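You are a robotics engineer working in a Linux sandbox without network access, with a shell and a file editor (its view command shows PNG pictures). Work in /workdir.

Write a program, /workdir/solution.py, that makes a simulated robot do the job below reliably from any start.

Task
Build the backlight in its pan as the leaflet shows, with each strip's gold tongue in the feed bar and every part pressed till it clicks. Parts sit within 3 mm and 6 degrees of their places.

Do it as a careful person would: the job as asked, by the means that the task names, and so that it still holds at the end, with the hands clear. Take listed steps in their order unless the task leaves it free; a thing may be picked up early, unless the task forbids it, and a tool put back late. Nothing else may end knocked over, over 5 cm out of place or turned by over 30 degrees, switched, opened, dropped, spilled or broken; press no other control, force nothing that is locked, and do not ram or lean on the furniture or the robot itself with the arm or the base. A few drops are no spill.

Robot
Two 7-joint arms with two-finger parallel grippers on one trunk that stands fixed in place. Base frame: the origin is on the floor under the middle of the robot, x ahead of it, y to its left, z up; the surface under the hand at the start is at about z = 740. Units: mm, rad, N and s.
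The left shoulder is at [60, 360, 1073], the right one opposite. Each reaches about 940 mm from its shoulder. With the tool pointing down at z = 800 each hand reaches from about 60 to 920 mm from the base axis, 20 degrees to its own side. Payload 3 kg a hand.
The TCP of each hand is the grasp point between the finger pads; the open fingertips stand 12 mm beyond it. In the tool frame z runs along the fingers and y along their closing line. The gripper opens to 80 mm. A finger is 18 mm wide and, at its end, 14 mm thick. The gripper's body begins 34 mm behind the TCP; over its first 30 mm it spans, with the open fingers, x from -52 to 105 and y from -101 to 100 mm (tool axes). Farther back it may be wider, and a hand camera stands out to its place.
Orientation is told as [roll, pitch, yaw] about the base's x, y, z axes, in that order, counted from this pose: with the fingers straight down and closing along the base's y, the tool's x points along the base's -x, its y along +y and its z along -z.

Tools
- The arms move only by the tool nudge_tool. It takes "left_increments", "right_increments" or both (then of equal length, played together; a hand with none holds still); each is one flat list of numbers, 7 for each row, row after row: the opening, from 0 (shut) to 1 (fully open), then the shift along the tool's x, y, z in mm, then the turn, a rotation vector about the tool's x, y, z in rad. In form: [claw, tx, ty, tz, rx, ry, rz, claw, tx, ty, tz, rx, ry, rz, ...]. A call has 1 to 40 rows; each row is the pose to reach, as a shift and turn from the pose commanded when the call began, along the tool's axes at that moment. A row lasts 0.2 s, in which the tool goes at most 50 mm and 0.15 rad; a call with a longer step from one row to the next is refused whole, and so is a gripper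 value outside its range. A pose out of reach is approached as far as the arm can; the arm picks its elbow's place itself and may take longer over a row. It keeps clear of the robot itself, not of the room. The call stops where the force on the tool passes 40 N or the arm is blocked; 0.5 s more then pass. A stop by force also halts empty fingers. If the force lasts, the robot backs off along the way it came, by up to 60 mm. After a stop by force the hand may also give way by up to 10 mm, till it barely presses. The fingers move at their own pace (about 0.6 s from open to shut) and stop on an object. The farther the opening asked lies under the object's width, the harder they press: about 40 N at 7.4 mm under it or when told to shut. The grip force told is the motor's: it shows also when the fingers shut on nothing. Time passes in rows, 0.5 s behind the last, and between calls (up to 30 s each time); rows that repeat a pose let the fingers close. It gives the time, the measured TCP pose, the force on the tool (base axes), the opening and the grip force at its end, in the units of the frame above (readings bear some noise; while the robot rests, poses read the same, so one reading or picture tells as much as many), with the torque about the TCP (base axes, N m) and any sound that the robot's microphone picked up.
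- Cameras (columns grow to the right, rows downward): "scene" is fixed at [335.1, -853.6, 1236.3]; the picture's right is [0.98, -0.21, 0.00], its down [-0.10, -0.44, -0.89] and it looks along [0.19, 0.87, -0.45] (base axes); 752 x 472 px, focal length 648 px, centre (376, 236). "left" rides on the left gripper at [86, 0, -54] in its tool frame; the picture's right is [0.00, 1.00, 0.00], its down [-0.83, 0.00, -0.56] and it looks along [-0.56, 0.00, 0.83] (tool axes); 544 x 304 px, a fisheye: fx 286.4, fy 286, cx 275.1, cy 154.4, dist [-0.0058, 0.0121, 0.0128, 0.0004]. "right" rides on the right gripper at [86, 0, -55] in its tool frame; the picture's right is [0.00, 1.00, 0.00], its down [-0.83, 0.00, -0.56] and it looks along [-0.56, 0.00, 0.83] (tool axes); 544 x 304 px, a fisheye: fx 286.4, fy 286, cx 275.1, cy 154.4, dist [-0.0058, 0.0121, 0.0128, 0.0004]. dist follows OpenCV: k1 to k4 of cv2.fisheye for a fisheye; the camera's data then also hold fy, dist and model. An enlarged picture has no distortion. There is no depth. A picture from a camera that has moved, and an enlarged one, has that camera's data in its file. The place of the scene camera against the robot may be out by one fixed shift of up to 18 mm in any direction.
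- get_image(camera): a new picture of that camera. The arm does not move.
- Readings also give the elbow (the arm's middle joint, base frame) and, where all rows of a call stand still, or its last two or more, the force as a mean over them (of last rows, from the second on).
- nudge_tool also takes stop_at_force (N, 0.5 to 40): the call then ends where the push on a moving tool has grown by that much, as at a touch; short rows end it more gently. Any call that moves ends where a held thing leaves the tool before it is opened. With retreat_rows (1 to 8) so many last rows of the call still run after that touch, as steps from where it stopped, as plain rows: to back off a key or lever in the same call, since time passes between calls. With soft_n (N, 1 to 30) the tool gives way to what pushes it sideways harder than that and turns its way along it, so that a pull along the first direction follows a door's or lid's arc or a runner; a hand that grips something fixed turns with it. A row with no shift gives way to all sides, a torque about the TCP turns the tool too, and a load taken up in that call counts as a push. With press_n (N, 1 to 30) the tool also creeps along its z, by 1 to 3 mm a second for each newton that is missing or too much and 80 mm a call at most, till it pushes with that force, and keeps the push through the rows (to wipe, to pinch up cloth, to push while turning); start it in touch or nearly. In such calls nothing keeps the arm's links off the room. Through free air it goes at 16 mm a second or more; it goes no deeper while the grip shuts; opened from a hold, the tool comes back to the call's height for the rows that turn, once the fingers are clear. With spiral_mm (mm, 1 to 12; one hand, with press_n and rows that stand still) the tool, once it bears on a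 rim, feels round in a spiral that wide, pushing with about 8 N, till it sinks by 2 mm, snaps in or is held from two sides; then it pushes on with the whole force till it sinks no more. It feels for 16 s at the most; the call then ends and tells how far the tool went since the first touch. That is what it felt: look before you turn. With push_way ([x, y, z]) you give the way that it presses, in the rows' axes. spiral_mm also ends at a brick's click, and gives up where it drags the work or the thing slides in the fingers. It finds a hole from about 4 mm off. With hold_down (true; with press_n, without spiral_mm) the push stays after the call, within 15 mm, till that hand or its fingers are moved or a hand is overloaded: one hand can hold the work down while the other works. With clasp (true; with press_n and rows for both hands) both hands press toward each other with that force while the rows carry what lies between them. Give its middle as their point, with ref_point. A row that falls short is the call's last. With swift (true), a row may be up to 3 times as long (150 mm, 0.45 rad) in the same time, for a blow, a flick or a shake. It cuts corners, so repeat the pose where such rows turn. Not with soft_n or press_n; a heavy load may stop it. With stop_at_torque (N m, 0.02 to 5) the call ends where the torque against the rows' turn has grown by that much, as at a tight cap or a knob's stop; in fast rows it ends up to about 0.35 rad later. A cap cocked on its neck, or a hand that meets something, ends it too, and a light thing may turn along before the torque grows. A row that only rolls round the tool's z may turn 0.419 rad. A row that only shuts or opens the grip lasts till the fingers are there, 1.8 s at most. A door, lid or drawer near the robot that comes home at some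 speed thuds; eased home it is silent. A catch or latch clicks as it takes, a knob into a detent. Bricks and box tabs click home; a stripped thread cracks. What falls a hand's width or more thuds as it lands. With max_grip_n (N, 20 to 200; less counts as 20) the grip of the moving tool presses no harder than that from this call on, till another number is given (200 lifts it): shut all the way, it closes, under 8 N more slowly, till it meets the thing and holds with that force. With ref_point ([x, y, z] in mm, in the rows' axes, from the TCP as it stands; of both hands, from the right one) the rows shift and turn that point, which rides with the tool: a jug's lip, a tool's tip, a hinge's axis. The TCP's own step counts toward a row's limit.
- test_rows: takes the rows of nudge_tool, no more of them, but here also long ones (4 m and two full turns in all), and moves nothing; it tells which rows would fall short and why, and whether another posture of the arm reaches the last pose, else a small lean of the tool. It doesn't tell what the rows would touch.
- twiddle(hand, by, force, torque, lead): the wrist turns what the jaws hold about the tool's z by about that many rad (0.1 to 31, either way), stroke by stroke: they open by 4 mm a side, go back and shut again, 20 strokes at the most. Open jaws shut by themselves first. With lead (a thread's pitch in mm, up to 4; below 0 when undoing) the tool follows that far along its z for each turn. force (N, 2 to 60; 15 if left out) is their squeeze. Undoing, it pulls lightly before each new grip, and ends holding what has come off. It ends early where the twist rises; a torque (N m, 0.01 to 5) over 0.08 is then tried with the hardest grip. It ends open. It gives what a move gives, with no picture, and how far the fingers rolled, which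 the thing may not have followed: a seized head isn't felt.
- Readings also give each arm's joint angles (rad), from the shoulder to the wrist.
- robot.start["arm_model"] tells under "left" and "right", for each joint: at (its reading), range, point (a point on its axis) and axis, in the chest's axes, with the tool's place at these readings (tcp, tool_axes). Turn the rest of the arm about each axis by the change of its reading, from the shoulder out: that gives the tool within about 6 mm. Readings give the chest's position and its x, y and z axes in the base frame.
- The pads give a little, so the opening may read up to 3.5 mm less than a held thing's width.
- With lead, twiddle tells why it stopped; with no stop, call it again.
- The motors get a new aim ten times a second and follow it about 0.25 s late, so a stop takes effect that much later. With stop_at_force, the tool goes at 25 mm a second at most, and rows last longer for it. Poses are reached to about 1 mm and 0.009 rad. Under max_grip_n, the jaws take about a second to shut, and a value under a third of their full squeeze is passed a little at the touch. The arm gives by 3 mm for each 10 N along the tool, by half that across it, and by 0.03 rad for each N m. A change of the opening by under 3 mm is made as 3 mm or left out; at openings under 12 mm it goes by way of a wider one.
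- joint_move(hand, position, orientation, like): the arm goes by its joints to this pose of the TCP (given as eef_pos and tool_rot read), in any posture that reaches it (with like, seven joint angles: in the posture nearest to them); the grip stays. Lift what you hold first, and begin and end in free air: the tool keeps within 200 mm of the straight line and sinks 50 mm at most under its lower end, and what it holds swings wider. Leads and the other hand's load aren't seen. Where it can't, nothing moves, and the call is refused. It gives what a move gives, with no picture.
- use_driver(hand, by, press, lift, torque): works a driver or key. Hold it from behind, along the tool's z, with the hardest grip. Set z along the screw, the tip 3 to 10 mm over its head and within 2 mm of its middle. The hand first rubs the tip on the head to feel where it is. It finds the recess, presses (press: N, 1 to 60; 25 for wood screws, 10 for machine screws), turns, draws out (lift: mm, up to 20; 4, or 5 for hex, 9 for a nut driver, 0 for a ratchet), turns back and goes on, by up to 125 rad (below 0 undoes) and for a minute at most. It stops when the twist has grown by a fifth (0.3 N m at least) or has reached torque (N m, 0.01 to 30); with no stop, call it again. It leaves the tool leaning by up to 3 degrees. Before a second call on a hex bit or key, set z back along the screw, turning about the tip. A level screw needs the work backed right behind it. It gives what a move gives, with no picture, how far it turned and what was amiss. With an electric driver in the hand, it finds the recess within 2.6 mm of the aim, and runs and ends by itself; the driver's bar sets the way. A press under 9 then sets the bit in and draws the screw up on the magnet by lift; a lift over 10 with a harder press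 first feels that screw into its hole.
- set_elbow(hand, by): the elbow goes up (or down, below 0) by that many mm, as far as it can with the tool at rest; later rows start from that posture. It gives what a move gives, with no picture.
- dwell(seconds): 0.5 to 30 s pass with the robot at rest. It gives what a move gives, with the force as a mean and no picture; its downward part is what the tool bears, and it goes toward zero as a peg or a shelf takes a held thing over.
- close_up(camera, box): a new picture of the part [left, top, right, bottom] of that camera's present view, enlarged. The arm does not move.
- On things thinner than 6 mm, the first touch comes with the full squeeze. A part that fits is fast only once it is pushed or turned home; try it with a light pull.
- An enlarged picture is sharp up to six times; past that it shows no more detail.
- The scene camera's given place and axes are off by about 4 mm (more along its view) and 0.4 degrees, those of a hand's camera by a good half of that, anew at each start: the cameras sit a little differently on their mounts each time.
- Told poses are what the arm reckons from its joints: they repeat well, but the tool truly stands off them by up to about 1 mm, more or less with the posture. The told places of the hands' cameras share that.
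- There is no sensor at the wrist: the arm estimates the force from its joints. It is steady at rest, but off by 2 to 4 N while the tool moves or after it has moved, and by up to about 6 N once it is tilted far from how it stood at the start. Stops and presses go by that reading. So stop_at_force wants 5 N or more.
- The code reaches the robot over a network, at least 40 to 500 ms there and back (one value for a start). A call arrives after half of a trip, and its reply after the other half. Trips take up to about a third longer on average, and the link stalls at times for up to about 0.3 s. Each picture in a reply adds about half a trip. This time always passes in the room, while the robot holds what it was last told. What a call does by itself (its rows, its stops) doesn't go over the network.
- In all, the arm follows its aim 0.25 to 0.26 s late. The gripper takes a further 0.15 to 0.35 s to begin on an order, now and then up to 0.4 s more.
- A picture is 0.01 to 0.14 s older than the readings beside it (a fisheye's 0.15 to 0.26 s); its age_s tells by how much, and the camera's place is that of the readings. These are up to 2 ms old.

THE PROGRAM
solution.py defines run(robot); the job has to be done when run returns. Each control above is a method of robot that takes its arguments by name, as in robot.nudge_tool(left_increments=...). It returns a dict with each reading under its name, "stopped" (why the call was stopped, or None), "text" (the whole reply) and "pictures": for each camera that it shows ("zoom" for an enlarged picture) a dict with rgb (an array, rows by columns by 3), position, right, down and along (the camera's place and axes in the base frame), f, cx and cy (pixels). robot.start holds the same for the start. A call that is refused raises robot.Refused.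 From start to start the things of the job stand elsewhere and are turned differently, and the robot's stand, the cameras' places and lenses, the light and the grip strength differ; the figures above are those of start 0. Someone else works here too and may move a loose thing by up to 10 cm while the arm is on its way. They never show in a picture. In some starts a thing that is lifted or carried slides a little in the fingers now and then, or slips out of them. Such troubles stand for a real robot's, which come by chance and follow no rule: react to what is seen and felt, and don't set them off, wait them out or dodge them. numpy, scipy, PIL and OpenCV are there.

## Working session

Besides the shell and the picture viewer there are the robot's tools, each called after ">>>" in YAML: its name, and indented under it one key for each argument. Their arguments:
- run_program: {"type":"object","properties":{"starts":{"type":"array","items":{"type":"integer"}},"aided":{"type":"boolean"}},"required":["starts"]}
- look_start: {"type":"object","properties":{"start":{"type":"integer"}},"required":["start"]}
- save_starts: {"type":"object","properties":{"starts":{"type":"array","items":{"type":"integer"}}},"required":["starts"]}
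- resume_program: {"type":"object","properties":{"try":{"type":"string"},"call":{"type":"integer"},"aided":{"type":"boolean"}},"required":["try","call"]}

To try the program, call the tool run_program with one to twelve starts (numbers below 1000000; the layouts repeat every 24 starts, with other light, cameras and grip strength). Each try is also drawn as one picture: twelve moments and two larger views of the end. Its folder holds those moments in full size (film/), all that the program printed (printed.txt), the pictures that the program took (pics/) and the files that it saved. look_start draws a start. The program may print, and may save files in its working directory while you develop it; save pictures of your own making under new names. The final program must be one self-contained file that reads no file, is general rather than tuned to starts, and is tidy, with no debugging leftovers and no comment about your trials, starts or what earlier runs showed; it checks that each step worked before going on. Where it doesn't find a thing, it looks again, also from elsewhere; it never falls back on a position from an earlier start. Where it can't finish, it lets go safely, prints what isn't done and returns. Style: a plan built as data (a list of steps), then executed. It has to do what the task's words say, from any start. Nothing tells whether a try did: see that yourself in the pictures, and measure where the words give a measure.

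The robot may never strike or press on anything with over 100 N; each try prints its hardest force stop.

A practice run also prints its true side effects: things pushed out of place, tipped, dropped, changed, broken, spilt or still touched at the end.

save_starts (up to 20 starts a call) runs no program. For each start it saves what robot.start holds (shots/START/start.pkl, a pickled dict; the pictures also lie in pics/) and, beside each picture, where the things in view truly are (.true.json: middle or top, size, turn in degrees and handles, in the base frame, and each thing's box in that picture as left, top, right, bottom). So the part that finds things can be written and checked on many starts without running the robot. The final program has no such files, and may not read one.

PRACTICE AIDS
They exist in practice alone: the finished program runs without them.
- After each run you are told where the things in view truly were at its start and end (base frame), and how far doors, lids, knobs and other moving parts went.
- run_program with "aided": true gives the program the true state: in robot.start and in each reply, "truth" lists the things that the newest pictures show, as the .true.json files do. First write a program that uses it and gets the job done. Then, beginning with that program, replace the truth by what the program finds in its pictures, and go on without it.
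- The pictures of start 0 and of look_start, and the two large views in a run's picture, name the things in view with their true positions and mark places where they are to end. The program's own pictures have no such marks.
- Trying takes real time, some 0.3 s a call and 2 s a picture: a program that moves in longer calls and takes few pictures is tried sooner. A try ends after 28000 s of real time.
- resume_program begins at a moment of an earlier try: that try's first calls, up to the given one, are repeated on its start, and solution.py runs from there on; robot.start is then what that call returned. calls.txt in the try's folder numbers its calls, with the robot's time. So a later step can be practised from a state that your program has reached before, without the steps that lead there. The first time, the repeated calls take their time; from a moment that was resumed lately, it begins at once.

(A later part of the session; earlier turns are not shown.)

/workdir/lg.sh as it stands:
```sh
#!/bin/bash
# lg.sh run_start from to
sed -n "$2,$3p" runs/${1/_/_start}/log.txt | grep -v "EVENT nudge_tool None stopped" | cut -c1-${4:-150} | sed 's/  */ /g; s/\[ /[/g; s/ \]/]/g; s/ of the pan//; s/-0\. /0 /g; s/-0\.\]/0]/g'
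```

```bash
cd /workdir && cat src/g_job.py
```

```text
# ---------------------------------------------------------------- the steps

@dataclass(eq=False)
class Step:
    """One part and its seat in the pan's frame, with the marks that the seat shows when empty and when filled."""
    kind: Kind
    seat: np.ndarray
    empty: list = ()
    filled: list = ()
    aside: tuple = (0, 0, 0)  # how far from the seat the held part has a plain background to be measured against

    def __str__(self):
        return f"{self.kind.name} at ({self.seat[0, 3]:.0f}, {self.seat[1, 3]:.0f}) of the pan"


def strip_step(x):
    seat = frame((x, -2, 11.5), PI / 2)
    return Step(STRIP, seat, rib_shape(x), [replace(LED_DISCS, solids=[apply(seat, disc) for disc in LED_DISCS.solids])])


PLAN = [Step(BAR, frame((0, 126, 7.9))),
        *(strip_step(x) for x in RIBS),
        *(Step(PIN, frame(socket - (0, 0, 7.2)), socket_shape([socket])) for socket in SOCKETS),
        *(Step(RAIL, frame((0, 151.5 * side, 18)), aside=(0, 20 * side, 0)) for side in (1, -1))]

MEETING = frame((500, 0, 1020))  # where one hand passes a part to the other

# Shifts that are tried in turn when a part does not drop into its seat.
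MISSES = ((0, 0), (0.8, 0), (-0.8, 0), (1.8, 0), (-1.8, 0), (0, 1.2), (0, -1.2), (3, 0), (-3, 0))


@dataclass(eq=False)
class Carry:
    """A part on its way: the hand's pose in the part's frame, and the pose that the part is to get."""
    arm: Arm
    part: Part
    grip: np.ndarray
    goal: np.ndarray

    @property
    def pick(self):
        return self.part.pose @ self.grip

    @property
    def put(self):
        return self.goal @ self.grip

    @property
    def load(self):
        """The box round the part in the hand's frame."""
        bulk = apply(inv(self.grip), self.part.kind.bulk)
        return np.c_[bulk.min(0), bulk.max(0)]


def by_knob(kind, grip):
    return bool(kind.knobs) and abs(grip[0, 1]) > 0.7


def span(kind, grip):
    """How wide a part is between the fingers."""
    return kind.width + 1 if by_knob(kind, grip) else np.ptp(apply(inv(grip), kind.bulk)[:, 1])


def grips_of(part):
    """The poses, in the part's frame, in which a hand can take it, with a cost for the less firm ones."""
    if part.fallen:
        return fallen_pin_grips(part)
    pad, side = frame((0, 0, -8)), frame((0, 0, 0.8), roll=-part.cant) @ frame((0, 0, -0.8))
    across = [(side @ raised(grip @ pad @ frame(pitch=lean) @ inv(pad), 4 * abs(lean)),
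               norm(grip[:2, 3]) / 20 + (grip - part.kind.grips[0])[2, 3] / 1.5)
              for grip in part.kind.grips for lean in (0, -0.3)]
    return across + [(grip, 5 + abs(grip[:2, 3]) @ (0.05, 0.5)) for grip in part.kind.knobs if not part.overturned]


def fallen_pin_grips(part):
    """Grips with the fingertips just above the ground: leaning ones along the pin, upright ones from all sides."""
    middle = part.pose @ PIN_MIDDLE
    heading = np.arctan2(middle[1, 2], middle[0, 2])
    room = middle[2, 3] - part.bulk[:, 2].min() - 1
    ways = [(yaw, lean, 4.5 * np.sin(2 * lean)) for yaw in (0, PI) for lean in (-0.4, -0.25, 0.4, 0.75, 0.85)]
    ways += [*itertools.product(ROUND, [0], (0, 4.5, -4.5)), *itertools.product((0, PI), [0], (8.5, -8.5))]
    found = []
    for yaw, lean, x in ways:
        z = (room - (9 - abs(x)) * abs(np.sin(lean))) / np.cos(lean) - FINGERTIP
        found.append((inv(part.pose) @ frame(middle[:3, 3], heading + yaw, lean) @ frame((-x, 0, -z)),
                      4 * abs(np.sin(yaw)) + 4 * abs(np.sin(2 * yaw)) + (x / 5.5) ** 4))
    return found


def seats_for(kind, seat, grip):
    """The poses in which a part fits a seat, if it is held firmly enough to be set in."""
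    if kind is PIN:
        return [seat @ frame(yaw=-angles(grip)[0])]
    return [seat @ frame(yaw=turn) for turn in kind.turns if abs(grip[0, 3]) < 85 and not by_knob(kind, grip)]


def holder_seats(holders, grip):
    """Poses of a pin with its stem in a holder; the tilted ones spare the hand some lean and right themselves."""
    yaw, lean, roll = angles(grip)
    tilts = [tilt for tilt in (0.1, 0.25, 0.4) if -0.7 < lean - np.sign(lean) * tilt < 0.8 and abs(roll) < 0.05]
    return [holder @ frame((0, 0, 2.2 - STEM + 5.4 * tilt), turn, -np.sign(lean) * tilt)
            @ frame((0, 0, -2.2), -yaw) for holder in holders for turn in ROUND[::2] for tilt in tilts]


def lying_poses(spots, grip):
    """Poses of a pin laid on spots with the hand square to them, since the fingers square the pin up."""
    rests = [frame((0, 0, height), pitch=tilt) @ inv(PIN_MIDDLE) for tilt, height in PIN_RESTS]
    skews = [wrap(4 * angles(rest @ grip)[0]) / 4 for rest in rests]
    return [spot @ frame(yaw=-skew) @ rest for spot in spots for rest, skew in zip(rests, skews)]


class Job(Bench):
    def __init__(self, robot, plan):
        super().__init__(robot, plan)
        self.carry = None
        self.tried = []

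    def choose(self, parts, goals_for, limit=np.inf):
        """The easiest way to take one of the parts and bring it to one of the poses `goals_for(grip)`."""
        def effort(pose):
            failures = sum(norm((pose - other)[:3, 3]) < 10 and norm(turn_of(inv(pose) @ other)) < 0.2
                           for other in self.tried)
            return 6 * failures + abs(angles(pose)) @ (0.2, 3, 8) + np.array([arm.strain(pose) for arm in self.arms])

        options = []
        for part in parts:
            obstacles = self.obstacles(but=part)
            for grip, cost in grips_of(part):
                pick, width = part.pose @ grip, span(part.kind, grip)
                cost += effort(pick) + self.crowding(pick, width + PLAY, obstacles)
                for goal in goals_for(grip) if min(cost) < limit else ():
                    put = raised(goal @ grip, max(part.kind.let_go_between[0], 1.5))
                    costs = cost + effort(put) + self.crowding(put, width, obstacles)
                    tilt = np.arccos(min(goal[2, 2], 1))
                    costs += 8 * tilt + 4 * tilt ** 2 + norm((pick - put)[:3, 3]) / 500
                    options += [(total + 0.3 * (arm is not self.active), Carry(arm, part, grip, goal))
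                                for total, arm in zip(costs, self.arms) if total < limit]
        options.sort(key=lambda option: option[0])
        for _ in range(30):
            if not options:
                break
            cost, carry = options.pop(0)
            self.use(carry.arm)
            LOG("  option", cost, carry.arm.side, carry.grip[[0, 2], 3], *[np.r_[(inv(self.pan) @ p)[:3, 3], angles(p)[:2]] for p in (carry.pick, carry.put)])
            there = [raised(carry.pick, 50), carry.pick]
            if carry.arm.reaches(there + [raised(carry.put, 50), carry.put]):
                return carry
            if not carry.arm.reaches(there):
                options = [(c, other) for c, other in options if other.arm is not carry.arm or other.grip is not carry.grip]
        return None

    def inspect_pin(self, pin):
        """Looks at a pin from near and strikes it off if there is none; after the last, less likely places follow."""
        place = (pin.pose @ PIN_MIDDLE)[:3, 3]
        poses = [eye(place + (-12, 0, 135), lean=0.3), eye(place + (-105, 0, 115))]
        arm = self.handiest(poses[0])
        pin.pose, pin.inspected = read_pin(self.pan, place, [self.near_view(arm, pose, place) for pose in poses]), True
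        others = [part for part in self.parts(PIN) if part.inspected and part is not pin]
        if pin.pose is None or not apart([pin], others + [part for part in self.seated if part.kind is PIN]):
            self.loose.remove(pin)
            if self.maybe_pins and not self.parts(PIN):
                self.loose.append(self.maybe_pins.pop(0))

    def check_place(self, carry):
        """Sees from just above whether a part is still there and where exactly, unless something hides it."""
        part, kind = carry.part, carry.part.kind
        middle = (part.pose @ PIN_MIDDLE)[:3, 3] if kind is PIN else None
        if kind is PIN:
            sight = facing(middle, apply(carry.arm.pose, CAMERA_AT))
            if clearance(sight, [((-15, 4), (-5, 5), (10, 100))], self.obstacles(but=part)) < 0:
                return
        spread = (1.5, 1.5, 0.6, 0, 0, 0) if kind is PIN else (3, 3, 1, 0.003, 0.005, 0.015)
        pose, share = fit((kind.back if part.overturned else kind).shape, part.pose, [carry.arm.look(middle)], spread,
                          (5, 3, 2, 1, 0.6), frame(part.pose[:3, 3]))
        LOG("  pre", six(inv(part.pose) @ pose), share)
        if share < 0.5:
            self.loose.remove(part)
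            raise Trouble(f"the {kind.name} is no longer where it was seen")
        part.pose = pose

    def pick_up(self, carry):
        """Feels down round a part with the fingers a little wider than it, grips it and lifts it."""
        arm, part, kind = carry.arm, carry.part, carry.part.kind
        self.hover(arm, carry.pick, 28, opening=span(kind, carry.grip) + PLAY)
        self.check_place(carry)
        self.maybe_pins = []
        self.tried.append(carry.pick)
        height = arm.lower(carry.pick)
        LOG("  at", six(inv(carry.pick) @ arm.pose))
        if height > 2.5:
            raise Trouble(f"the fingers met something on their way down to the {kind.name}")
        if arm.touches:
            arm.move(raised(arm.aim, 0.7))
        carry.grip = inv(part.pose) @ arm.pose @ frame((0, (inv(arm.pose) @ carry.pick)[1, 3], 0))
        self.carry = carry
        arm.set_fingers(0, gently=part.fallen)
        LOG("  gripped", arm.width, six(inv(carry.pick) @ arm.pose))
        if not part.cant:
            self.check_hold()
        elif not (part.overturned or by_knob(kind, carry.grip)):  # the fingers square it up
            part.pose, carry.grip = part.pose @ frame(roll=-part.cant), frame(roll=part.cant) @ carry.grip
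        arm.move(raised(arm.aim, 25), stride=5, stop_at_force=15)

    def check_hold(self):
        carry = self.carry
        if not carry.part.kind.width - 4 < carry.arm.width < span(carry.part.kind, carry.grip) + 2:
            raise Trouble(f"the {carry.part.kind.name} is not rightly in the fingers")

    def measure_hold(self):
        """Sees how the part sits in the fingers, slid or not; gives the view with the part masked out."""
        self.check_hold()
        carry, arm, kind = self.carry, self.carry.arm, self.carry.part.kind
        pads, pose = arm.pose @ frame((0, 0, -8)), arm.pose @ inv(carry.grip)
        view = arm.look(pose[:3, 3] if kind is PIN else None, 28)
        if kind is PIN:
            shape = [replace(patch, cue=unlike) for patch in kind.shape]
            fits = (fit(shape, pose @ frame((0, 0, z)), [view], (0, 0, 1.5, 0, 0, 0), (3, 2, 1)) for z in (0, -3, -6))
        else:
            slides = [frame((x, 0, z), pitch=pitch) for x in (0, 5, -5) for pitch in (0, 0.08, -0.08, 0.2, -0.2)
                      for z in (0, -3, -6)]
            fits = (fit(kind.shape, pads @ slide @ inv(pads) @ pose, [view], (2, 0.3, 2, 0.005, 0.04, 0.015),
                        about=pads) for slide in slides)
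        found, share = best_fit(fits, 0.8 if kind is STRIP else 0.65)
        LOG("  hold", six(inv(arm.pose) @ found @ carry.grip), share)
        if share < (0.25 if kind is PIN else 0.35):
            raise Trouble(f"the {kind.name} is not rightly in the fingers")
        carry.grip = inv(found) @ arm.pose
        view.hide(found, kind.solids)
        return view

    def bring(self, aside=(0, 0, 0)):
        self.use(self.carry.arm)
        self.tried.append(self.carry.put)
        self.hover(self.carry.arm, shifted(self.carry.put, aside), 15, load=[self.carry.load])

    def set_down(self, measure_seat, aside=(0, 0, 0)):
        """Brings the part over its seat, lines it up by sight and lowers it till it is in."""
        carry, arm, kind = self.carry, self.carry.arm, self.carry.part.kind
        lowest, highest = kind.let_go_between
        self.bring(aside)
        over = arm.aim
        for miss in MISSES:
            seat = measure_seat(self.measure_hold())
            height = arm.lower(seat @ carry.grip @ frame((*miss, 0)), lowest, force=7 if kind is RAIL else 10)
            LOG("  down", height, six(inv(seat @ carry.grip) @ arm.pose), self.clicks())
            if height < highest:
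                carry.goal = seat
                return
            arm.move(raised(arm.aim, (over - arm.aim)[2, 3]), over, stride=8, rest=2)
        raise Trouble(f"the {kind.name} does not go into its seat")

    def lay_down(self):
        """Brings the part to its goal, lowers it till it bears, and lets go."""
        self.bring()
        self.carry.arm.lower(self.carry.put, -0.5)
        self.let_go()

    def let_go(self):
        arm, part = self.carry.arm, self.carry.part
        part.pose, self.carry = self.carry.goal, None
        arm.set_fingers(max(part.kind.width, arm.width + 1) + 3)
        arm.move(raised(arm.aim, 24), stride=8)

    def put_back(self):
        """Returns what a hand still holds to where it came from or, if that has failed, lowers it where it is."""
        carry = self.carry
        if carry is not None and carry.arm.width > 1:
            failed_before, carry.goal = carry.goal is carry.part.pose, carry.part.pose
            if failed_before:
                carry.arm.feel_down((carry.arm.pose - self.pan)[2, 3], 7, stride=9)
            if failed_before or norm((carry.arm.pose - carry.pick)[:3, 3]) < 5:
                self.let_go()
            else:
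                self.lay_down()
        self.carry = None

    def clicks(self):
        return sum(arm.clicks for arm in self.arms)

    def press_home(self, part, yaw, clicks):
        """Presses on a part with the shut fingertips, harder each time, till more than `clicks` have been heard."""
        over = frame(apply(part.pose, part.kind.press_at) + (0, 0, 8 + FINGERTIP), yaw)
        arm = self.handiest(over)
        self.travel(arm, raised(over, 12), opening=0)
        for force in (24, 30, 35):
            arm.settle(over, 0.7)
            start = arm.aim
            arm.feel_down(8 + 0.7 * force, force, 0.85)
            height = arm.pose[2, 3] - over[2, 3] + 8
            LOG("  press", force, height, six(inv(over) @ arm.pose)[:2], self.clicks() - clicks, _last[0][arm.side + '_ft_force'])
            arm.move(start, stride=10)
            if abs(height) > 3.5:
                raise Trouble(f"the {part.kind.name} does not lie in its seat")
            if self.clicks() > clicks:
                return
        raise Trouble(f"the {part.kind.name} did not click home")

    def open_spots(self, near):
        """Poses on the mat in which a lying pin can be taken by a leaning hand."""
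        def awkwardness(spot):
            pick = spot @ frame((2, 0, 16), pitch=0.8)
            return (self.crowding(pick, 40, obstacles) + min(arm.strain(pick) for arm in self.arms)
                    + max(30 - norm(obstacles - spot[:3, 3], axis=1).min(), 0) / 3 + norm((spot - near)[:3, 3]) / 300)

        obstacles = self.obstacles()
        return sorted((self.pan @ frame((x, y, 0), heading) for x in (-160, -145, -130) for y in range(-280, 281, 15)
                       for heading in (0, PI / 2, -PI / 2)), key=awkwardness)[:4]

    def stand_up(self, pins, limit):
        """Brings a fallen pin upright into a holder or, if that costs more than `limit`, lays it out in the open."""
        def seat_seen(view):
            holder = min(empty, key=lambda pose: norm((pose - carry.goal)[:3, 3]))
            seen, share = fit(HOLDER_SHAPE, holder, [view], (1, 1.5, 1, 0, 0, 0))
            LOG("  holder", six(inv(holder) @ seen)[:3], share, np.arccos(carry.goal[2, 2]))
            if share < 0.3:
                raise Trouble("no holder is to be seen under the pin")
            return seen @ inv(holder) @ carry.goal

        empty = [pose for pose in (self.pan @ frame(top) for top in HOLDERS)
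                 if all(norm((part.bulk - pose[:3, 3])[:, :2], axis=1).min() > 12 for part in self.loose)]
        carry = self.choose(pins, functools.partial(holder_seats, empty), limit)
        if carry is not None:
            self.pick_up(carry)
            self.set_down(seat_seen)
            self.let_go()
        else:
            carry = self.choose(pins, functools.partial(lying_poses, self.open_spots(pins[0].pose)))
            if carry is None:
                raise Trouble("no hand gets at the fallen pin")
            self.pick_up(carry)
            self.lay_down()
        carry.part.inspected = False

    def standing_pins(self):
        """The pins that stand, each seen from near. A fallen one is stood up if it lies in the pan or is the last."""
        for limit in (20, 25, TOUCH, TOUCH, TOUCH, TOUCH):
            while unseen := [pin for pin in self.parts(PIN) if not pin.inspected]:
                self.inspect_pin(min(unseen, key=lambda pin: norm((pin.pose - self.active.pose)[:3, 3])))
            due = list(filter(self.over_pan, self.parts(PIN))) or self.parts(PIN)
            standing = [pin for pin in due if not pin.fallen]
            if standing or not due:
                return standing
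            self.stand_up(due, limit)
        raise Trouble("the fallen pin does not stay upright")

    def hand_over(self):
        """Holds an overturned part out on edge, so that the other hand can take it from its top."""
        given, kind = self.carry, self.carry.part.kind
        giver, taker = sorted(self.arms, key=lambda arm: arm is not given.arm)
        heading = frame(yaw=PI * (given.grip[0, 0] < 0))
        on_edge = MEETING @ frame(roll=giver.sign * PI / 2) @ heading
        grip = next(grip for grip in kind.grips if (heading @ grip)[0, 0] > 0 and abs((grip - given.grip)[0, 3]) > 40)
        self.travel(giver, on_edge @ given.grip, load=[given.load])
        taker.move(on_edge @ raised(grip, 50), rest=2, opening=kind.width + 20)
        taker.move(giver.pose @ inv(given.grip) @ grip, stride=5, rest=2, stop_at_force=15)
        taker.set_fingers(0)
        LOG("  taken", taker.width, giver.width, six(inv(giver.pose @ inv(given.grip) @ grip) @ taker.pose), giver.joints, taker.joints, _last[0]['left_ft_force'])
        if not kind.width - 4 < taker.width < kind.width + 2:
            taker.set_fingers(kind.width + 20)
            raise Trouble(f"the {kind.name} was not handed over")
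        self.carry = replace(given, arm=taker, grip=grip)
        giver.set_fingers(kind.width + 20)
        giver.move(giver.aim @ frame((0, 0, 50)))

    def lay_flat(self, parts):
        """Lays one of the bars or strips that are canted, overturned or hemmed in across the pan, face up."""
        carry = self.choose(parts, lambda grip: [MEETING @ inv(grip)])
        if carry is None:
            raise Trouble(f"no hand gets at the {parts[0].kind.name}")
        self.pick_up(carry)
        if carry.part.overturned:
            self.hand_over()
        carry, spot = self.carry, self.pan @ frame((0, 38, 26 if carry.part.kind is STRIP else 11.3))
        turn = angles(spot @ carry.grip)[0] - carry.arm.easy_yaw(spot)
        carry.goal = spot @ frame(yaw=PI * (np.cos(turn) < 0))
        carry.part.pose = carry.goal.copy()
        self.lay_down()
        return carry.part

    def next_parts(self, kind):
        """The parts to choose from: what lies in the pan or on top of others has to go first."""
        if kind is PIN:
            return self.standing_pins()
        ranks = {part: part.bulk[:, 2].mean() + 12 * self.over_pan(part) for part in self.parts(kind)}
        return [part for part, rank in ranks.items() if rank > max(ranks.values()) - 4]

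    def prepare(self, step):
        """How a part gets to the seat of a step; where none lies ready for that, one is first made ready."""
        parts, seats = self.next_parts(step.kind), functools.partial(seats_for, step.kind, self.pan @ step.seat)
        if not parts:
            raise Trouble(f"no {step.kind.name} is to be seen")
        if step.kind in (BAR, STRIP):
            carry = (self.choose([part for part in parts if not part.cant], seats, TOUCH)
                     or self.choose([self.lay_flat(parts)], seats))
        else:
            carry = self.choose(parts, seats)
        if carry is None:
            raise Trouble(f"no hand gets the {step.kind.name} to its seat")
        return carry

    def install(self, step):
        carry = self.prepare(step)
        self.pick_up(carry)
        clicks, seat = self.clicks(), inv(self.pan) @ carry.goal
        self.set_down(lambda view: self.refit_pan([view], (1.5, 1.5, 0.4, 0, 0, 0.004), (2.5, 1.5, 1, 0.6),
                                                  frame(view.hand_pose[:3, 3])) @ seat, step.aside)
        self.let_go()
        self.press_home(carry.part, angles(carry.put)[0], clicks)
        self.loose.remove(carry.part)
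        self.done.append(step)
        self.tried = []

    def achieve(self, step):
        """Tries a step till it is done; after a mishap the hand is emptied and the bench looked over anew."""
        for attempt in range(ATTEMPTS):
            try:
                self.put_back()
                self.get_bearings()
                if attempt or not self.loose:
                    self.survey(offset=(0, 0, 20, -20)[attempt % 4])
                self.install(step)
                return True
            except self.mishaps as mishap:
                print(f"{step}: {mishap}")
        return False

    def retire(self):
        """Lets go and takes the hands clear."""
        for action in (self.put_back, self.put_back, *[functools.partial(self.use, None)] * 2):
            try:
                action()
            except self.mishaps as mishap:
                print(mishap)
```

```bash
cd /workdir && cat src/e_arm.py src/f_bench.py src/h_run.py src/z_dev.py
```

```text
# ---------------------------------------------------------------- one arm

UPPER_ARM, FOREARM, WRIST_BESIDE, WRIST_BEHIND = 327, 393, 88, 207
FOLDED = 235  # how near to the shoulder the wrist may come


class Trouble(Exception):
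    """Something went wrong that another attempt may mend."""


class Arm:
    """Moves one hand and takes its pictures. `pose` is where it is, `aim` where it is told to be."""

    def __init__(self, robot, side):
        self.robot, self.side, self.sign = robot, side, 1 if side == "left" else -1
        self.shoulder = np.add(robot.start["chest position"], robot.start["arm_model"][side]["point"][0])
        self.parking, self.parked_joints = frame((340, 480 * self.sign, 1050)), None
        self.clicks = 0
        self.read(robot.start)
        self.aim, self.opening = self.pose, 80
        self.lens = robot.start["pictures"][side]
        camera = np.eye(4)
        camera[:3] = np.column_stack([self.lens[key] for key in ("right", "down", "along", "position")])
        self.mount, self.gain = inv(self.pose) @ camera, np.ones(3)

    def read(self, reply):
        self.pose = frame(reply[self.side + "_eef_pos"], *reply[self.side + "_tool_rot"][::-1])
        self.width = reply[self.side + "_gripper_width"]
        self.touches = bool(reply.get("stopped"))
        self.fell_short = "out of reach" in reply.get("text", "")
        self.joints = np.array(reply[self.side + "_joint angles"])
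        self.clicks += any(sound in str(reply.get("heard")) for sound in ("snap", "click"))

    def easy_yaw(self, pose):
        """The yaw that has the wrist in the middle of its range."""
        x, y, _ = pose[:3, 3] - self.shoulder
        return np.arctan2(y, x) - self.sign * PI / 4

    def posture(self, pose):
        """The distance from the shoulder to the wrist and the wrist's bend, with the elbow on top."""
        x, y, z = (self.shoulder - pose[:3, 3]) @ pose[:3, :3]
        out, up = np.hypot(x, y) - WRIST_BESIDE, z - WRIST_BEHIND
        stretch = np.hypot(out, up)
        corner = np.arccos(np.clip((FOREARM ** 2 + stretch ** 2 - UPPER_ARM ** 2) / (2 * FOREARM * stretch), -1, 1))
        return stretch, 1.36 - corner - np.arctan2(up, out)

    def strain(self, pose):
        """A cost that grows as the arm nears full stretch, full fold, the other arm or the end of its wrist's range."""
        (stretch, bend), wrist = self.posture(pose), apply(pose, (0, 0, WRIST_BEHIND))
        across = norm((wrist - self.shoulder * (1, -1, 1))[:2])
        roll = abs(wrap(angles(pose)[0] - self.easy_yaw(pose)))
        excess = [(stretch - 612) / 45, (FOLDED + 15 - stretch) / 22, (-0.35 - bend) / 0.07, (290 - across) / 45,
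                  (-self.sign * wrist[1] - 50) / 130, (roll - 2.2) / 0.25]
        return (np.maximum(excess, 0) ** 2).sum()

    def route(self, start, goal):
        """Poses from one to another, on a line that bends away from the shoulder where the arm would fold up."""
        def unfolded(pose):
            away = (pose[:3, 3] - self.shoulder) * (1, 1, 0)
            return pose if self.posture(pose)[0] > FOLDED else unfolded(shifted(pose, 4 * away / norm(away)))

        return [*map(unfolded, self.way([goal], 40, 0.12, start)[:-1]), goal]

    def way(self, goals, stride=45, turn=0.13, start=None):
        """Poses along straight lines through the goals; the wrist turns within its range."""
        def coordinates(pose):
            yaw, pitch, roll = angles(pose)
            return np.r_[pose[:3, 3], self.easy_yaw(pose) + wrap(yaw - self.easy_yaw(pose)), pitch, roll]

        poses = []
        ends = [coordinates(pose) for pose in (self.aim if start is None else start, *goals)]
        for a, b in zip(ends, ends[1:]):
            count = int(max(norm((b - a)[:3]) / stride, norm((b - a)[3:]) / turn)) + 1
            poses += [frame(c[:3], *c[3:]) for c in np.linspace(a, b, count + 1)[1:]]
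        return poses

    def rows(self, poses):
        """The rows for a series of poses; their turns run on past half a turn."""
        numbers, last = [], np.zeros(3)
        for pose in poses:
            change = inv(self.aim) @ pose
            turn = turn_of(change)
            last = min(turn, turn * (1 - 2 * PI / max(norm(turn), 1e-9)), key=lambda way: norm(way - last))
            numbers += [self.opening / 80, *(change[:3, 3] * (-1, 1, -1)), *(last * (-1, 1, -1))]
        return {self.side + "_increments": [float(number) for number in numbers]}

    def reaches(self, goals):
        return "every row is in reach" in self.robot.test_rows(**self.rows(self.way(goals, 400, 1.0)))["text"]

    def move(self, *goals, stride=45, rest=0, opening=None, **guard):
        self.opening = self.opening if opening is None else opening
        poses, detours = self.way(goals, stride) + [goals[-1]] * rest, 0
        while poses:
            call, poses = poses[:22], poses[22:]
            reply = self.robot.nudge_tool(**self.rows(call), **guard)
            self.read(reply)
            off = inv(call[-1]) @ self.pose
            astray = reply["stopped"] or norm(off[:3, 3]) > 6 or norm(turn_of(off)) > 0.05
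            self.aim = self.pose if astray or self.fell_short else call[-1]
            if reply["stopped"]:
                raise Trouble(f"the {self.side} arm was {reply['stopped']}")
            if astray and poses:
                detours += 1
                if detours > 2:
                    raise Trouble(f"the {self.side} arm does not get to its goal")
                poses = self.way(poses, stride)

    def untangle(self):
        """Gives the parked arm the posture that it had when it was first parked."""
        LOG("  parked", self.side, self.joints)
        if self.parked_joints is None:
            self.parked_joints = self.joints
        elif abs(self.joints - self.parked_joints).max() > 0.7:
            self.read(self.robot.joint_move(hand=self.side, position=self.parking[:3, 3].tolist(),
                                            orientation=[0.0, 0.0, 0.0], like=self.parked_joints.tolist()))
            self.aim = self.parking
            LOG("  untangled", self.joints, six(inv(self.parking) @ self.pose))

    def set_fingers(self, opening, gently=False):
        self.move(self.aim, rest=3, opening=opening, max_grip_n=20 if gently else 200)

    def settle(self, goal, tolerance=0.35):
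        """Corrects the aim till the hand really stands at the goal."""
        for _ in range(4):
            error = inv(self.pose) @ goal
            if norm(error[:3, 3] * (1, 1, 0.5)) < tolerance and norm(turn_of(error) * (0.3, 0.5, 1)) < tolerance / 70:
                return
            self.move(self.aim @ error, stride=5, rest=2, stop_at_force=12)
        if norm((self.pose - goal)[:3, 3]) > 2.5:
            raise Trouble(f"the {self.side} arm does not get to its goal")

    def feel_down(self, depth, force, stride=2.0):
        """Goes down by `depth`, or till the push has grown by `force`."""
        reply = self.robot.nudge_tool(**self.rows(self.way([raised(self.aim, -depth)], stride)), stop_at_force=force)
        self.read(reply)
        self.aim = raised(self.aim, (self.pose - self.aim)[2, 3] if self.touches or self.fell_short else -depth)

    def lower(self, goal, least=0.0, force=7):
        """Lines up over a goal and feels down till `least` above it; gives the height at which the hand stops."""
        for stop in (12, least) if (self.pose - goal)[2, 3] > 19 else (least,):
            height = (self.pose - goal)[2, 3]
            self.settle(raised(goal, height))
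            self.feel_down(height - stop, force)
            if self.touches:
                break
        return (self.pose - goal)[2, 3]

    def look(self, at=None, radius=25):
        """A wide view, or one of what lies within `radius` of a point."""
        height, width = self.lens["rgb"].shape[:2]
        centre, half = np.array([self.lens["cx"], height / 2]), 185
        if at is not None:
            ray = apply(inv(self.pose @ self.mount), at)
            bearing = ray[:2] / norm(ray[:2]) * np.arctan2(norm(ray[:2]), ray[2])
            centre = np.clip((self.lens["cx"], self.lens["cy"]) + self.lens["f"] * bearing, 0, (width, height))
            half = self.lens["f"] * np.arctan(radius / norm(ray))
        frame_box = np.clip([centre - half, centre + half], 0, (width, height)).round().astype(int).ravel().tolist()
        picture = self.robot.close_up(camera=self.side, box=frame_box)["pictures"]["zoom"]
        return View(picture, self.pose, self.mount, self.width, self.gain)


# ---------------------------------------------------------------- the workbench

# Places in the pan's frame and leans from which each camera looks its half of the mat over.
LOOKOUTS = ((-185, 220, 200, 0.3), (-185, 50, 200, 0.3), (-170, 140, 290, 0.3),
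            (-80, 80, 300, 0.2), (-80, 240, 300, 0.2))
TOUCH = 30  # the cost of a pose in which the hand would touch something
PLAY = 6.5  # how much wider than a part the fingers are opened to take it
ATTEMPTS = 6


def eye(camera_place, yaw=0.0, lean=0.0):
    """The pose of a hand whose camera is at the given place."""
    return frame(camera_place, yaw, lean) @ frame(-CAMERA_AT)


def clearance(pose, boxes, points, scale=1):
    """By how much boxes in a hand's frame could grow before they hold one of the points; negative if they do."""
    local = apply(inv(pose), points).T.copy()
    return min((np.maximum(sides[:, :1] - local, local - sides[:, 1:]) * scale).max(0).min(initial=99)
               for sides in np.array(boxes))


class Bench:
    """What is known of the things on the bench, and how the arms get about among them."""

    def __init__(self, robot, plan):
        self.arms = [Arm(robot, "right"), Arm(robot, "left")]
        self.mishaps = (Trouble, robot.Refused)
        self.plan, self.done, self.uncalibrated = plan, [], list(self.arms)
        self.active = self.pan = None
        self.loose, self.maybe_pins, self.clutter = [], [], np.zeros((0, 3))

    @property
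    def seated(self):
        return [Part(step.kind, self.pan @ step.seat) for step in self.done]

    def missing(self, kind):
        return sum(step.kind is kind and step not in self.done for step in self.plan)

    def parts(self, kind):
        return [part for part in self.loose if part.kind is kind]

    def over_pan(self, part):
        return in_pan(apply(inv(self.pan), part.bulk)).any()

    def obstacles(self, but=None):
        return np.vstack([apply(self.pan, FIXTURE_TOPS), self.clutter,
                          *(part.bulk for part in self.loose + self.seated if part is not but)])

    def crowding(self, pose, opening, obstacles):
        """A cost that grows as the fingers or the body of a hand come near to anything, and leaps at a touch."""
        boxes = gripper_boxes(opening)
        distances = norm(obstacles - pose[:3, 3], axis=1)
        corners = apply(inv(self.pan) @ pose, np.vstack([box(*sides) for sides in boxes]))
        heights = corners[:, 2] - ground(corners)
        fingers = clearance(pose, boxes[:4], obstacles[distances < 70], np.array([[1], [1], [5]]))
        body = min(clearance(pose, boxes[4:], obstacles[distances < 220]), heights[32:].min())
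        return ((max(5 - fingers, 0) / 2) ** 2 + (max(16 - body, 0) / 5) ** 2 + max(-heights[:32].min(), 0)
                + TOUCH * (fingers < 0 or body < 5))

    def travel(self, arm, goal, opening=None, load=()):
        """Goes up, across and down, as low as is safe for the hand and for the boxes of its load."""
        obstacles = self.obstacles()
        obstacles = obstacles[obstacles[:, 2] > self.pan[2, 3] + 20]
        boxes = [*gripper_boxes(80), *load]
        for height in self.pan[2, 3] + np.arange(55, 220, 8):
            up, over = (raised(pose, max(height - pose[2, 3], 0)) for pose in (arm.aim, goal))
            route = arm.route(up, over)
            if all(clearance(pose, boxes, obstacles) > 14 for pose in route):
                break
        if (opening or 0) > arm.opening and up[2, 3] > arm.aim[2, 3] + 10:
            arm.move(up)
        arm.move(up, *route, over, goal, rest=2, opening=opening)

    def hover(self, arm, goal, least, opening=None, load=()):
        """Goes over a goal, at least `least` above it and so that the fingers and their load are in free air."""
        obstacles = self.obstacles()
        boxes, scale = [*gripper_boxes(opening or arm.width)[:4], *load], np.array([[0.6], [0.6], [1]])
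        height = next((h for h in range(least, 50, 2) if clearance(raised(goal, h), boxes, obstacles, scale) > 5), 50)
        self.travel(arm, raised(goal, height), opening, load)

    def handiest(self, pose):
        """Takes the arm for which a pose is easiest into use."""
        self.use(min(self.arms, key=lambda arm: arm.strain(pose) + 0.7 * (arm is not self.active)))
        return self.active

    def use(self, arm):
        """Parks every arm but this one."""
        for other in self.arms:
            if other is not arm and norm((other.pose - other.parking)[:3, 3]) > 40:
                self.travel(other, other.parking)
                other.untangle()
        self.active = arm

    def near_view(self, arm, pose, place):
        """A view of a place from a pose of the hand, or from as far above it as the things round about demand."""
        obstacles = self.obstacles()
        while clearance(pose, gripper_boxes(60), obstacles) < 12:
            pose = raised(pose, 6)
        self.travel(arm, pose, opening=60)
        view = arm.look(place, 35)
        for part in self.seated:
            view.hide(part.pose, part.kind.solids)
        return view

    def view_from(self, arm, place, yaw=0.0, lean=0.0):
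        self.use(arm)
        self.travel(arm, self.pan @ eye(place, yaw, lean), opening=80)
        return arm.look()

    def locate_pan(self):
        for arm in self.arms:
            arm.move(shifted(arm.aim, (min(400 - arm.aim[0, 3], 0), 0, 20)), arm.parking)
            arm.untangle()
        for arm, y in itertools.product(self.arms, (-40, 150, -200)):
            arm.move(frame((470, y, 1070), pitch=0.1), rest=2)
            view = arm.look()
            view.rgb *= finger_gain(view)
            self.pan = find_pan(view)
            if self.pan is not None:
                self.active = arm
                return
            arm.move(arm.parking)
        raise Trouble("the pan is not to be seen")

    def calibrate(self, arm):
        """Finds how the camera sits on the hand, its colour balance, and the pan's exact pose."""
        side = arm.sign
        views = [self.view_from(arm, *where) for where in (
            ((0, 130 * side, 170), -side * PI / 2), ((-60, 0, 210), 0, 0.3),
            ((-70, -110 * side, 170), side), ((-120, 0, 170),))]
        found = calibration(views, arm.mount, self.pan)
        if found is None:
            raise Trouble("the pan's sockets are not to be seen")
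        arm.mount, self.pan = found
        colours, seen = views[1].chart(level(self.pan, (-90, 90), (-145, 145), 5, 4))
        arm.gain = arm.gain * 160 / np.median(colours[seen], 0)

    def get_bearings(self):
        if self.pan is None:
            self.locate_pan()
        while self.uncalibrated:
            self.calibrate(self.uncalibrated[0])
            self.uncalibrated.pop(0)

    def refit_pan(self, views, spread, reaches, about=None):
        """The pan's pose as the views show it by its rim and the marks of its seats; keeps track of its place."""
        shape = RIM_SHAPE + [patch for step in self.plan for patch in (step.filled if step in self.done else step.empty)]
        pan, share = fit(shape, self.pan, views, spread, reaches, about)
        LOG("  pan", six(inv(self.pan if about is None else about) @ pan @ inv(self.pan) @ (self.pan if about is None else about)), share)
        if share < 0.3:
            return self.pan
        self.pan = raised(pan, (self.pan - pan)[2, 3])
        return pan

    def survey(self, offset=0):
        """Looks the whole mat over, from lookouts shifted by `offset`, and lists what is loose on it."""
        views = []
        for arm in sorted(self.arms, key=lambda arm: arm is not self.active):
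            views += [self.view_from(arm, (x + offset, y * arm.sign + offset, z), 0, lean) for x, y, z, lean in LOOKOUTS]
        self.refit_pan(views, (4, 4, 0, 0, 0, 0.02), (8, 5, 3, 2, 1))
        self.clutter = find_clutter(self.pan, views)
        found = []
        for kind in (RAIL, STRIP, BAR):
            for view, part in itertools.product(views, self.seated):
                if (part.kind is RAIL) == (kind is RAIL):  # black and pale parts are not taken for each other
                    view.hide(part.pose, part.kind.solids)
            known = [part.pose for part in self.parts(kind)]
            found += find_long_parts(kind, self.missing(kind), self.pan, views, known, self.seated)
        left_in_pan = [Part(PIN, pin.pose) for pin in self.parts(PIN) if pin.inspected and self.over_pan(pin)]
        pins, count = apart(left_in_pan + find_pins(self.pan, views), found + self.seated), self.missing(PIN)
        self.loose, self.maybe_pins = found + pins[:count], pins[count:count + 8]
        LOG("survey", *[p.kind.name[-4:] + "(%.0f,%.0f,%.0f)" % tuple(apply(inv(self.pan), p.pose[:3, 3])) for p in self.loose])

def run(robot):
    job = Job(robot, PLAN)
    undone = list(itertools.dropwhile(job.achieve, PLAN))
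    job.retire()
    print("Not done: " + "; ".join(map(str, undone)) if undone else "Every part has clicked home.")

# ---- development only
import pickle, time
np.set_printoptions(precision=2, suppress=True, linewidth=200)
_log = open('log.txt', 'w')
def LOG(*a): _print(f'[v{_n[0]} c{_c[0]}]', *[np.round(x, 2) if isinstance(x, (float, np.floating, np.ndarray, list)) else x for x in a], file=_log, flush=True)
def DEBUG(*a): pass
def six(E): return np.r_[E[:3, 3], turn_of(E) * 1e3]
_look = Arm.look; _n = [0]
def look(self, *a, **k):
    v = _look(self, *a, **k); _n[0] += 1
    pickle.dump(dict(png=cv2.imencode('.png', np.rint(v.rgb / self.gain).astype(np.uint8))[1], f=v.f, cx=v.centre[0] + .5, cy=v.centre[1] + .5, hand=v.hand_pose, mount=self.mount, opening=v.opening, gain=self.gain, side=self.side, pan=B[0].pan), open(f'v{_n[0]:03d}.pkl', 'wb'))
    return v
Arm.look = look
B = []
_init = Bench.__init__
def init(self, *a): _init(self, *a); B.append(self)
Bench.__init__ = init
_print = print
def print(*a): _print(*a); LOG('PRINT', *a)
_c = [0]; _last = [None]
class Counting:
    def __init__(s, r): s._r = r; s.start = r.start; s.Refused = r.Refused
    def __getattr__(s, k):
        def call(**kw):
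            _c[0] += 1
            r = getattr(s._r, k)(**kw)
            _last[0] = r
            if r.get('heard') and k != 'nudge_tool': LOG('HEARD in', k, r['heard'])
            if r.get('heard') and r['heard'] != 'snap' or r.get('stopped') and 'stop_at_force' not in kw: LOG('EVENT', k, r.get('heard'), r.get('stopped'))
            if k == 'test_rows' and 'every row' not in r['text']: LOG('   ', r['text'][:200])
            return r
        return call
_run = run
def run(robot):
    t = time.time(); _run(Counting(robot)); _print('seated', len(B[0].seated), 'real', round(time.time() - t), 'cpu', round(time.process_time()))
_install = Job.install
def install(self, step): LOG(str(step)); _install(self, step)
Job.install = install
```

View /workdir/pics/a.png

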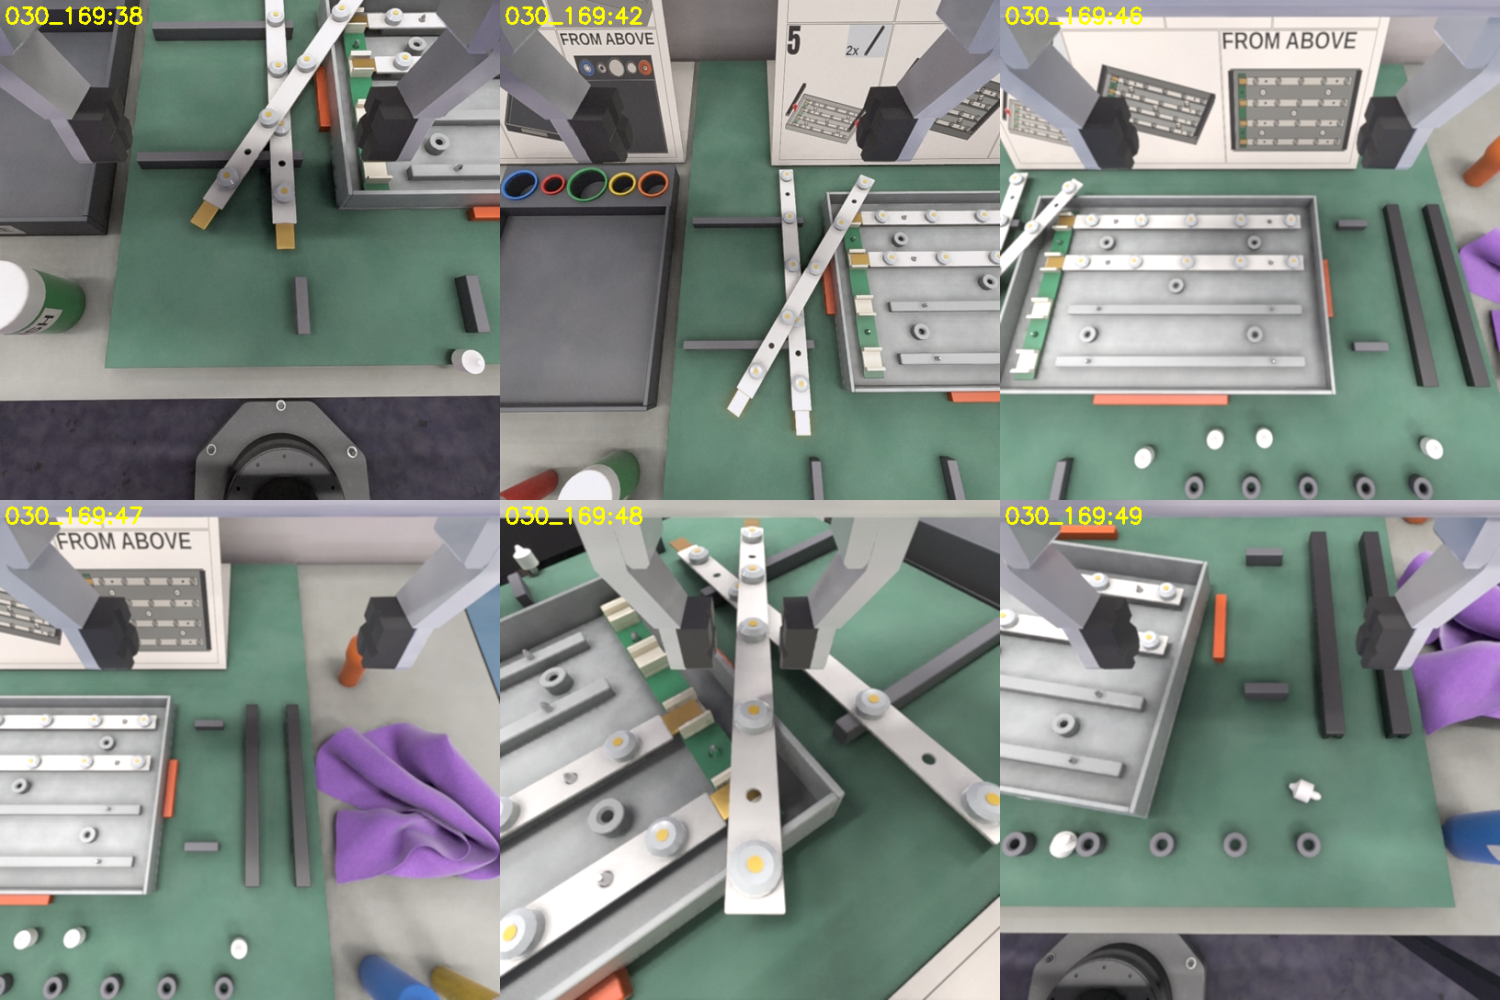

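```bash
cd /workdir && ls runs/030_start169 | grep -v "^v" ; ls runs/030_start169/film; ./lg.sh 030_169 54 75 220; cat mkres.py; cat e1.py | head -30
```

```text
calls.txt
film
film.png
log.txt
pics
printed.txt
solution.py
00_0s.png
01_40s.png
02_80s.png
03_141s.png
04_200s.png
05_283s.png
06_443s.png
07_624s.png
08_815s.png
09_953s.png
10_1117s.png
11_1251s.png
[v47 c190] pan [0.12 0.32 0. 0. 0. -1.66] 0.74
[v47 c190] survey rail(2,-289,0) rail(2,-243,0) trip(3,194,13) trip(-1,181,23) pin(-132,-52,0) pin(-132,-94,0) pin(-139,-232,0) pin(-145,6,0) pin(-201,89,0)
[v47 c190] light strip at (-24, -2)
[v47 c190] option 7.2 right [-54. 5.2] [43.97 152.35 31.95 2.57 0.07] [-24. -56. 16.7 1.57 0]
[v48 c194] pre [-0.15 0.76 -0.44 1.16 -2.22 -0.73] 1.0
[v48 c198] at [0.25 -0.7 -0.23 -3.52 -0.93 1.14]
[v48 c199] gripped 15.1 [-0.18 -0.79 0.2 -4.92 0.34 13.]
[v48 c201] PRINT light strip at (-24, -2): the right arm was stopped in row 4 (right hand): the force on the tool passed its limit at 60 N (the readings are from after the stop); the commanded pose is now the 
[v53 c223] parked right [-0.23 -0.79 -0.16 2.82 -0.14 1.11 -0.28]
[v58 c233] pan [-0.12 0.35 0. 0. 0. -6.09] 0.09
[v58 c233] survey rail(-2,-261,0) rail(-1,-307,0) trip(1,177,12) trip(-9,-7,18) pin(-169,-85,0) pin(-135,-238,-7) pin(-144,0,-7) pin(24,191,0) pin(-195,84,-7)
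[v58 c233] light strip at (-24, -2)
[v58 c234] parked left [0.4 -1.03 -0.72 2.78 -0.63 1.31 0.15]
[v58 c234] option 6.09 right [27. 9.2] [-4.29 19.66 27.76 1.41 -0.01] [-24. 25. 20.7 1.57 0]
[v59 c237] pre [0.18 0.35 0.63 1.07 -0.15 0.53] 0.75
[v59 c241] at [-0.18 0.16 0.63 -1.89 -2.08 -0.29]
[v59 c242] gripped 14.8 [-0.13 0.34 -0.11 0. 0. 0.]
[v59 c245] PRINT light strip at (-24, -2): TEST DROP at [-24. 25. 55.]
[v64 c256] parked right [-0.01 -0.83 -0.37 2.8 -0.3 1.15 -0.14]
[v69 c266] pan [3.1 -0.63 0. 0. 0. -19.54] 0.09
[v69 c266] survey rail(-1,-307,0) rail(-1,-260,0) trip(1,177,13) trip(-22,-1,19) pin(-169,-85,0) pin(-135,-236,0) pin(-193,83,-7) pin(-84,254,0) pin(77,161,0)
"""mkres.py run view experiment.py : builds solution.py for resume_program; the experiment defines main(job)."""
from dev import *
import sys,os
run,i=sys.argv[1],int(sys.argv[2]); D={}
for k in range(1,i+1):
    d=pickle.load(open(f'{rd(run)}/v{k:03d}.pkl','rb')); D[d['side']]=(d['mount'].tolist(),d['gain'].tolist()); pan=d['pan']
s=pickle.load(open('shots/0/start.pkl','rb'))
model={h:{'point':[list(map(float,s['arm_model'][h]['point'][0]))]} for h in D}
open('x_res.py','w').write(f'''
def _run(robot):
    robot.start = dict(robot.start, arm_model={model}, pictures={{h: robot.get_image(camera=h)['pictures'][h] for h in ('left', 'right')}})
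    robot.start.update({{k: v for k, v in robot.dwell(seconds=0.5).items() if k != 'pictures'}})
    job = Job(robot, PLAN); job.pan = np.array({pan.tolist()}); job.uncalibrated = []
    for arm in job.arms:
        arm.mount, arm.gain = map(np.array, {D}[arm.side]); arm.opening = min(arm.width, 80)
        arm.parked_joints = np.array([-0.1, -0.8, -0.2, 2.8, -0.2, 1.1, -0.2]) * ((1,) * 7 if arm.sign < 0 else (-1, 1, -1, 1, -1, 1, -1))
    job.active = min(job.arms, key=lambda a: a.pose[2, 3] - norm((a.pose - a.parking)[:3, 3]))
    main(job)
'''+open(sys.argv[3]).read())
os.system('./build.sh x_res.py')
def main(job):
    job.done = PLAN[:5]; arm = job.active
    pin = Part(PIN, job.pan @ frame((-44, 104, 9.5)) @ inv(PIN_MIDDLE)); job.loose = [pin]
    job.inspect_pin(pin)
    for z in (14, 13.2, 12.4, 11.5, 10.5):
        m = apply(inv(job.pan), (pin.pose @ PIN_MIDDLE)[:3, 3])
        g = job.pan @ frame((m[0], m[1], z + FINGERTIP))
        job.travel(arm, raised(g, 16), opening=15)
        h = arm.lower(g); arm.set_fingers(0, gently=True); w = arm.width; arm.look(g[:3, 3] - (0, 0, 12))
        try: arm.move(raised(arm.aim, 6), stride=3, rest=15)
        except Trouble as t: print(t)
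        arm.look(g[:3, 3] - (0, 0, 8)); print(z, 'stopped at', round(z + h, 1), 'width', w, 'lifted', arm.width)
        arm.move(raised(arm.aim, -5.5), stride=3, rest=2); arm.set_fingers(16)
```

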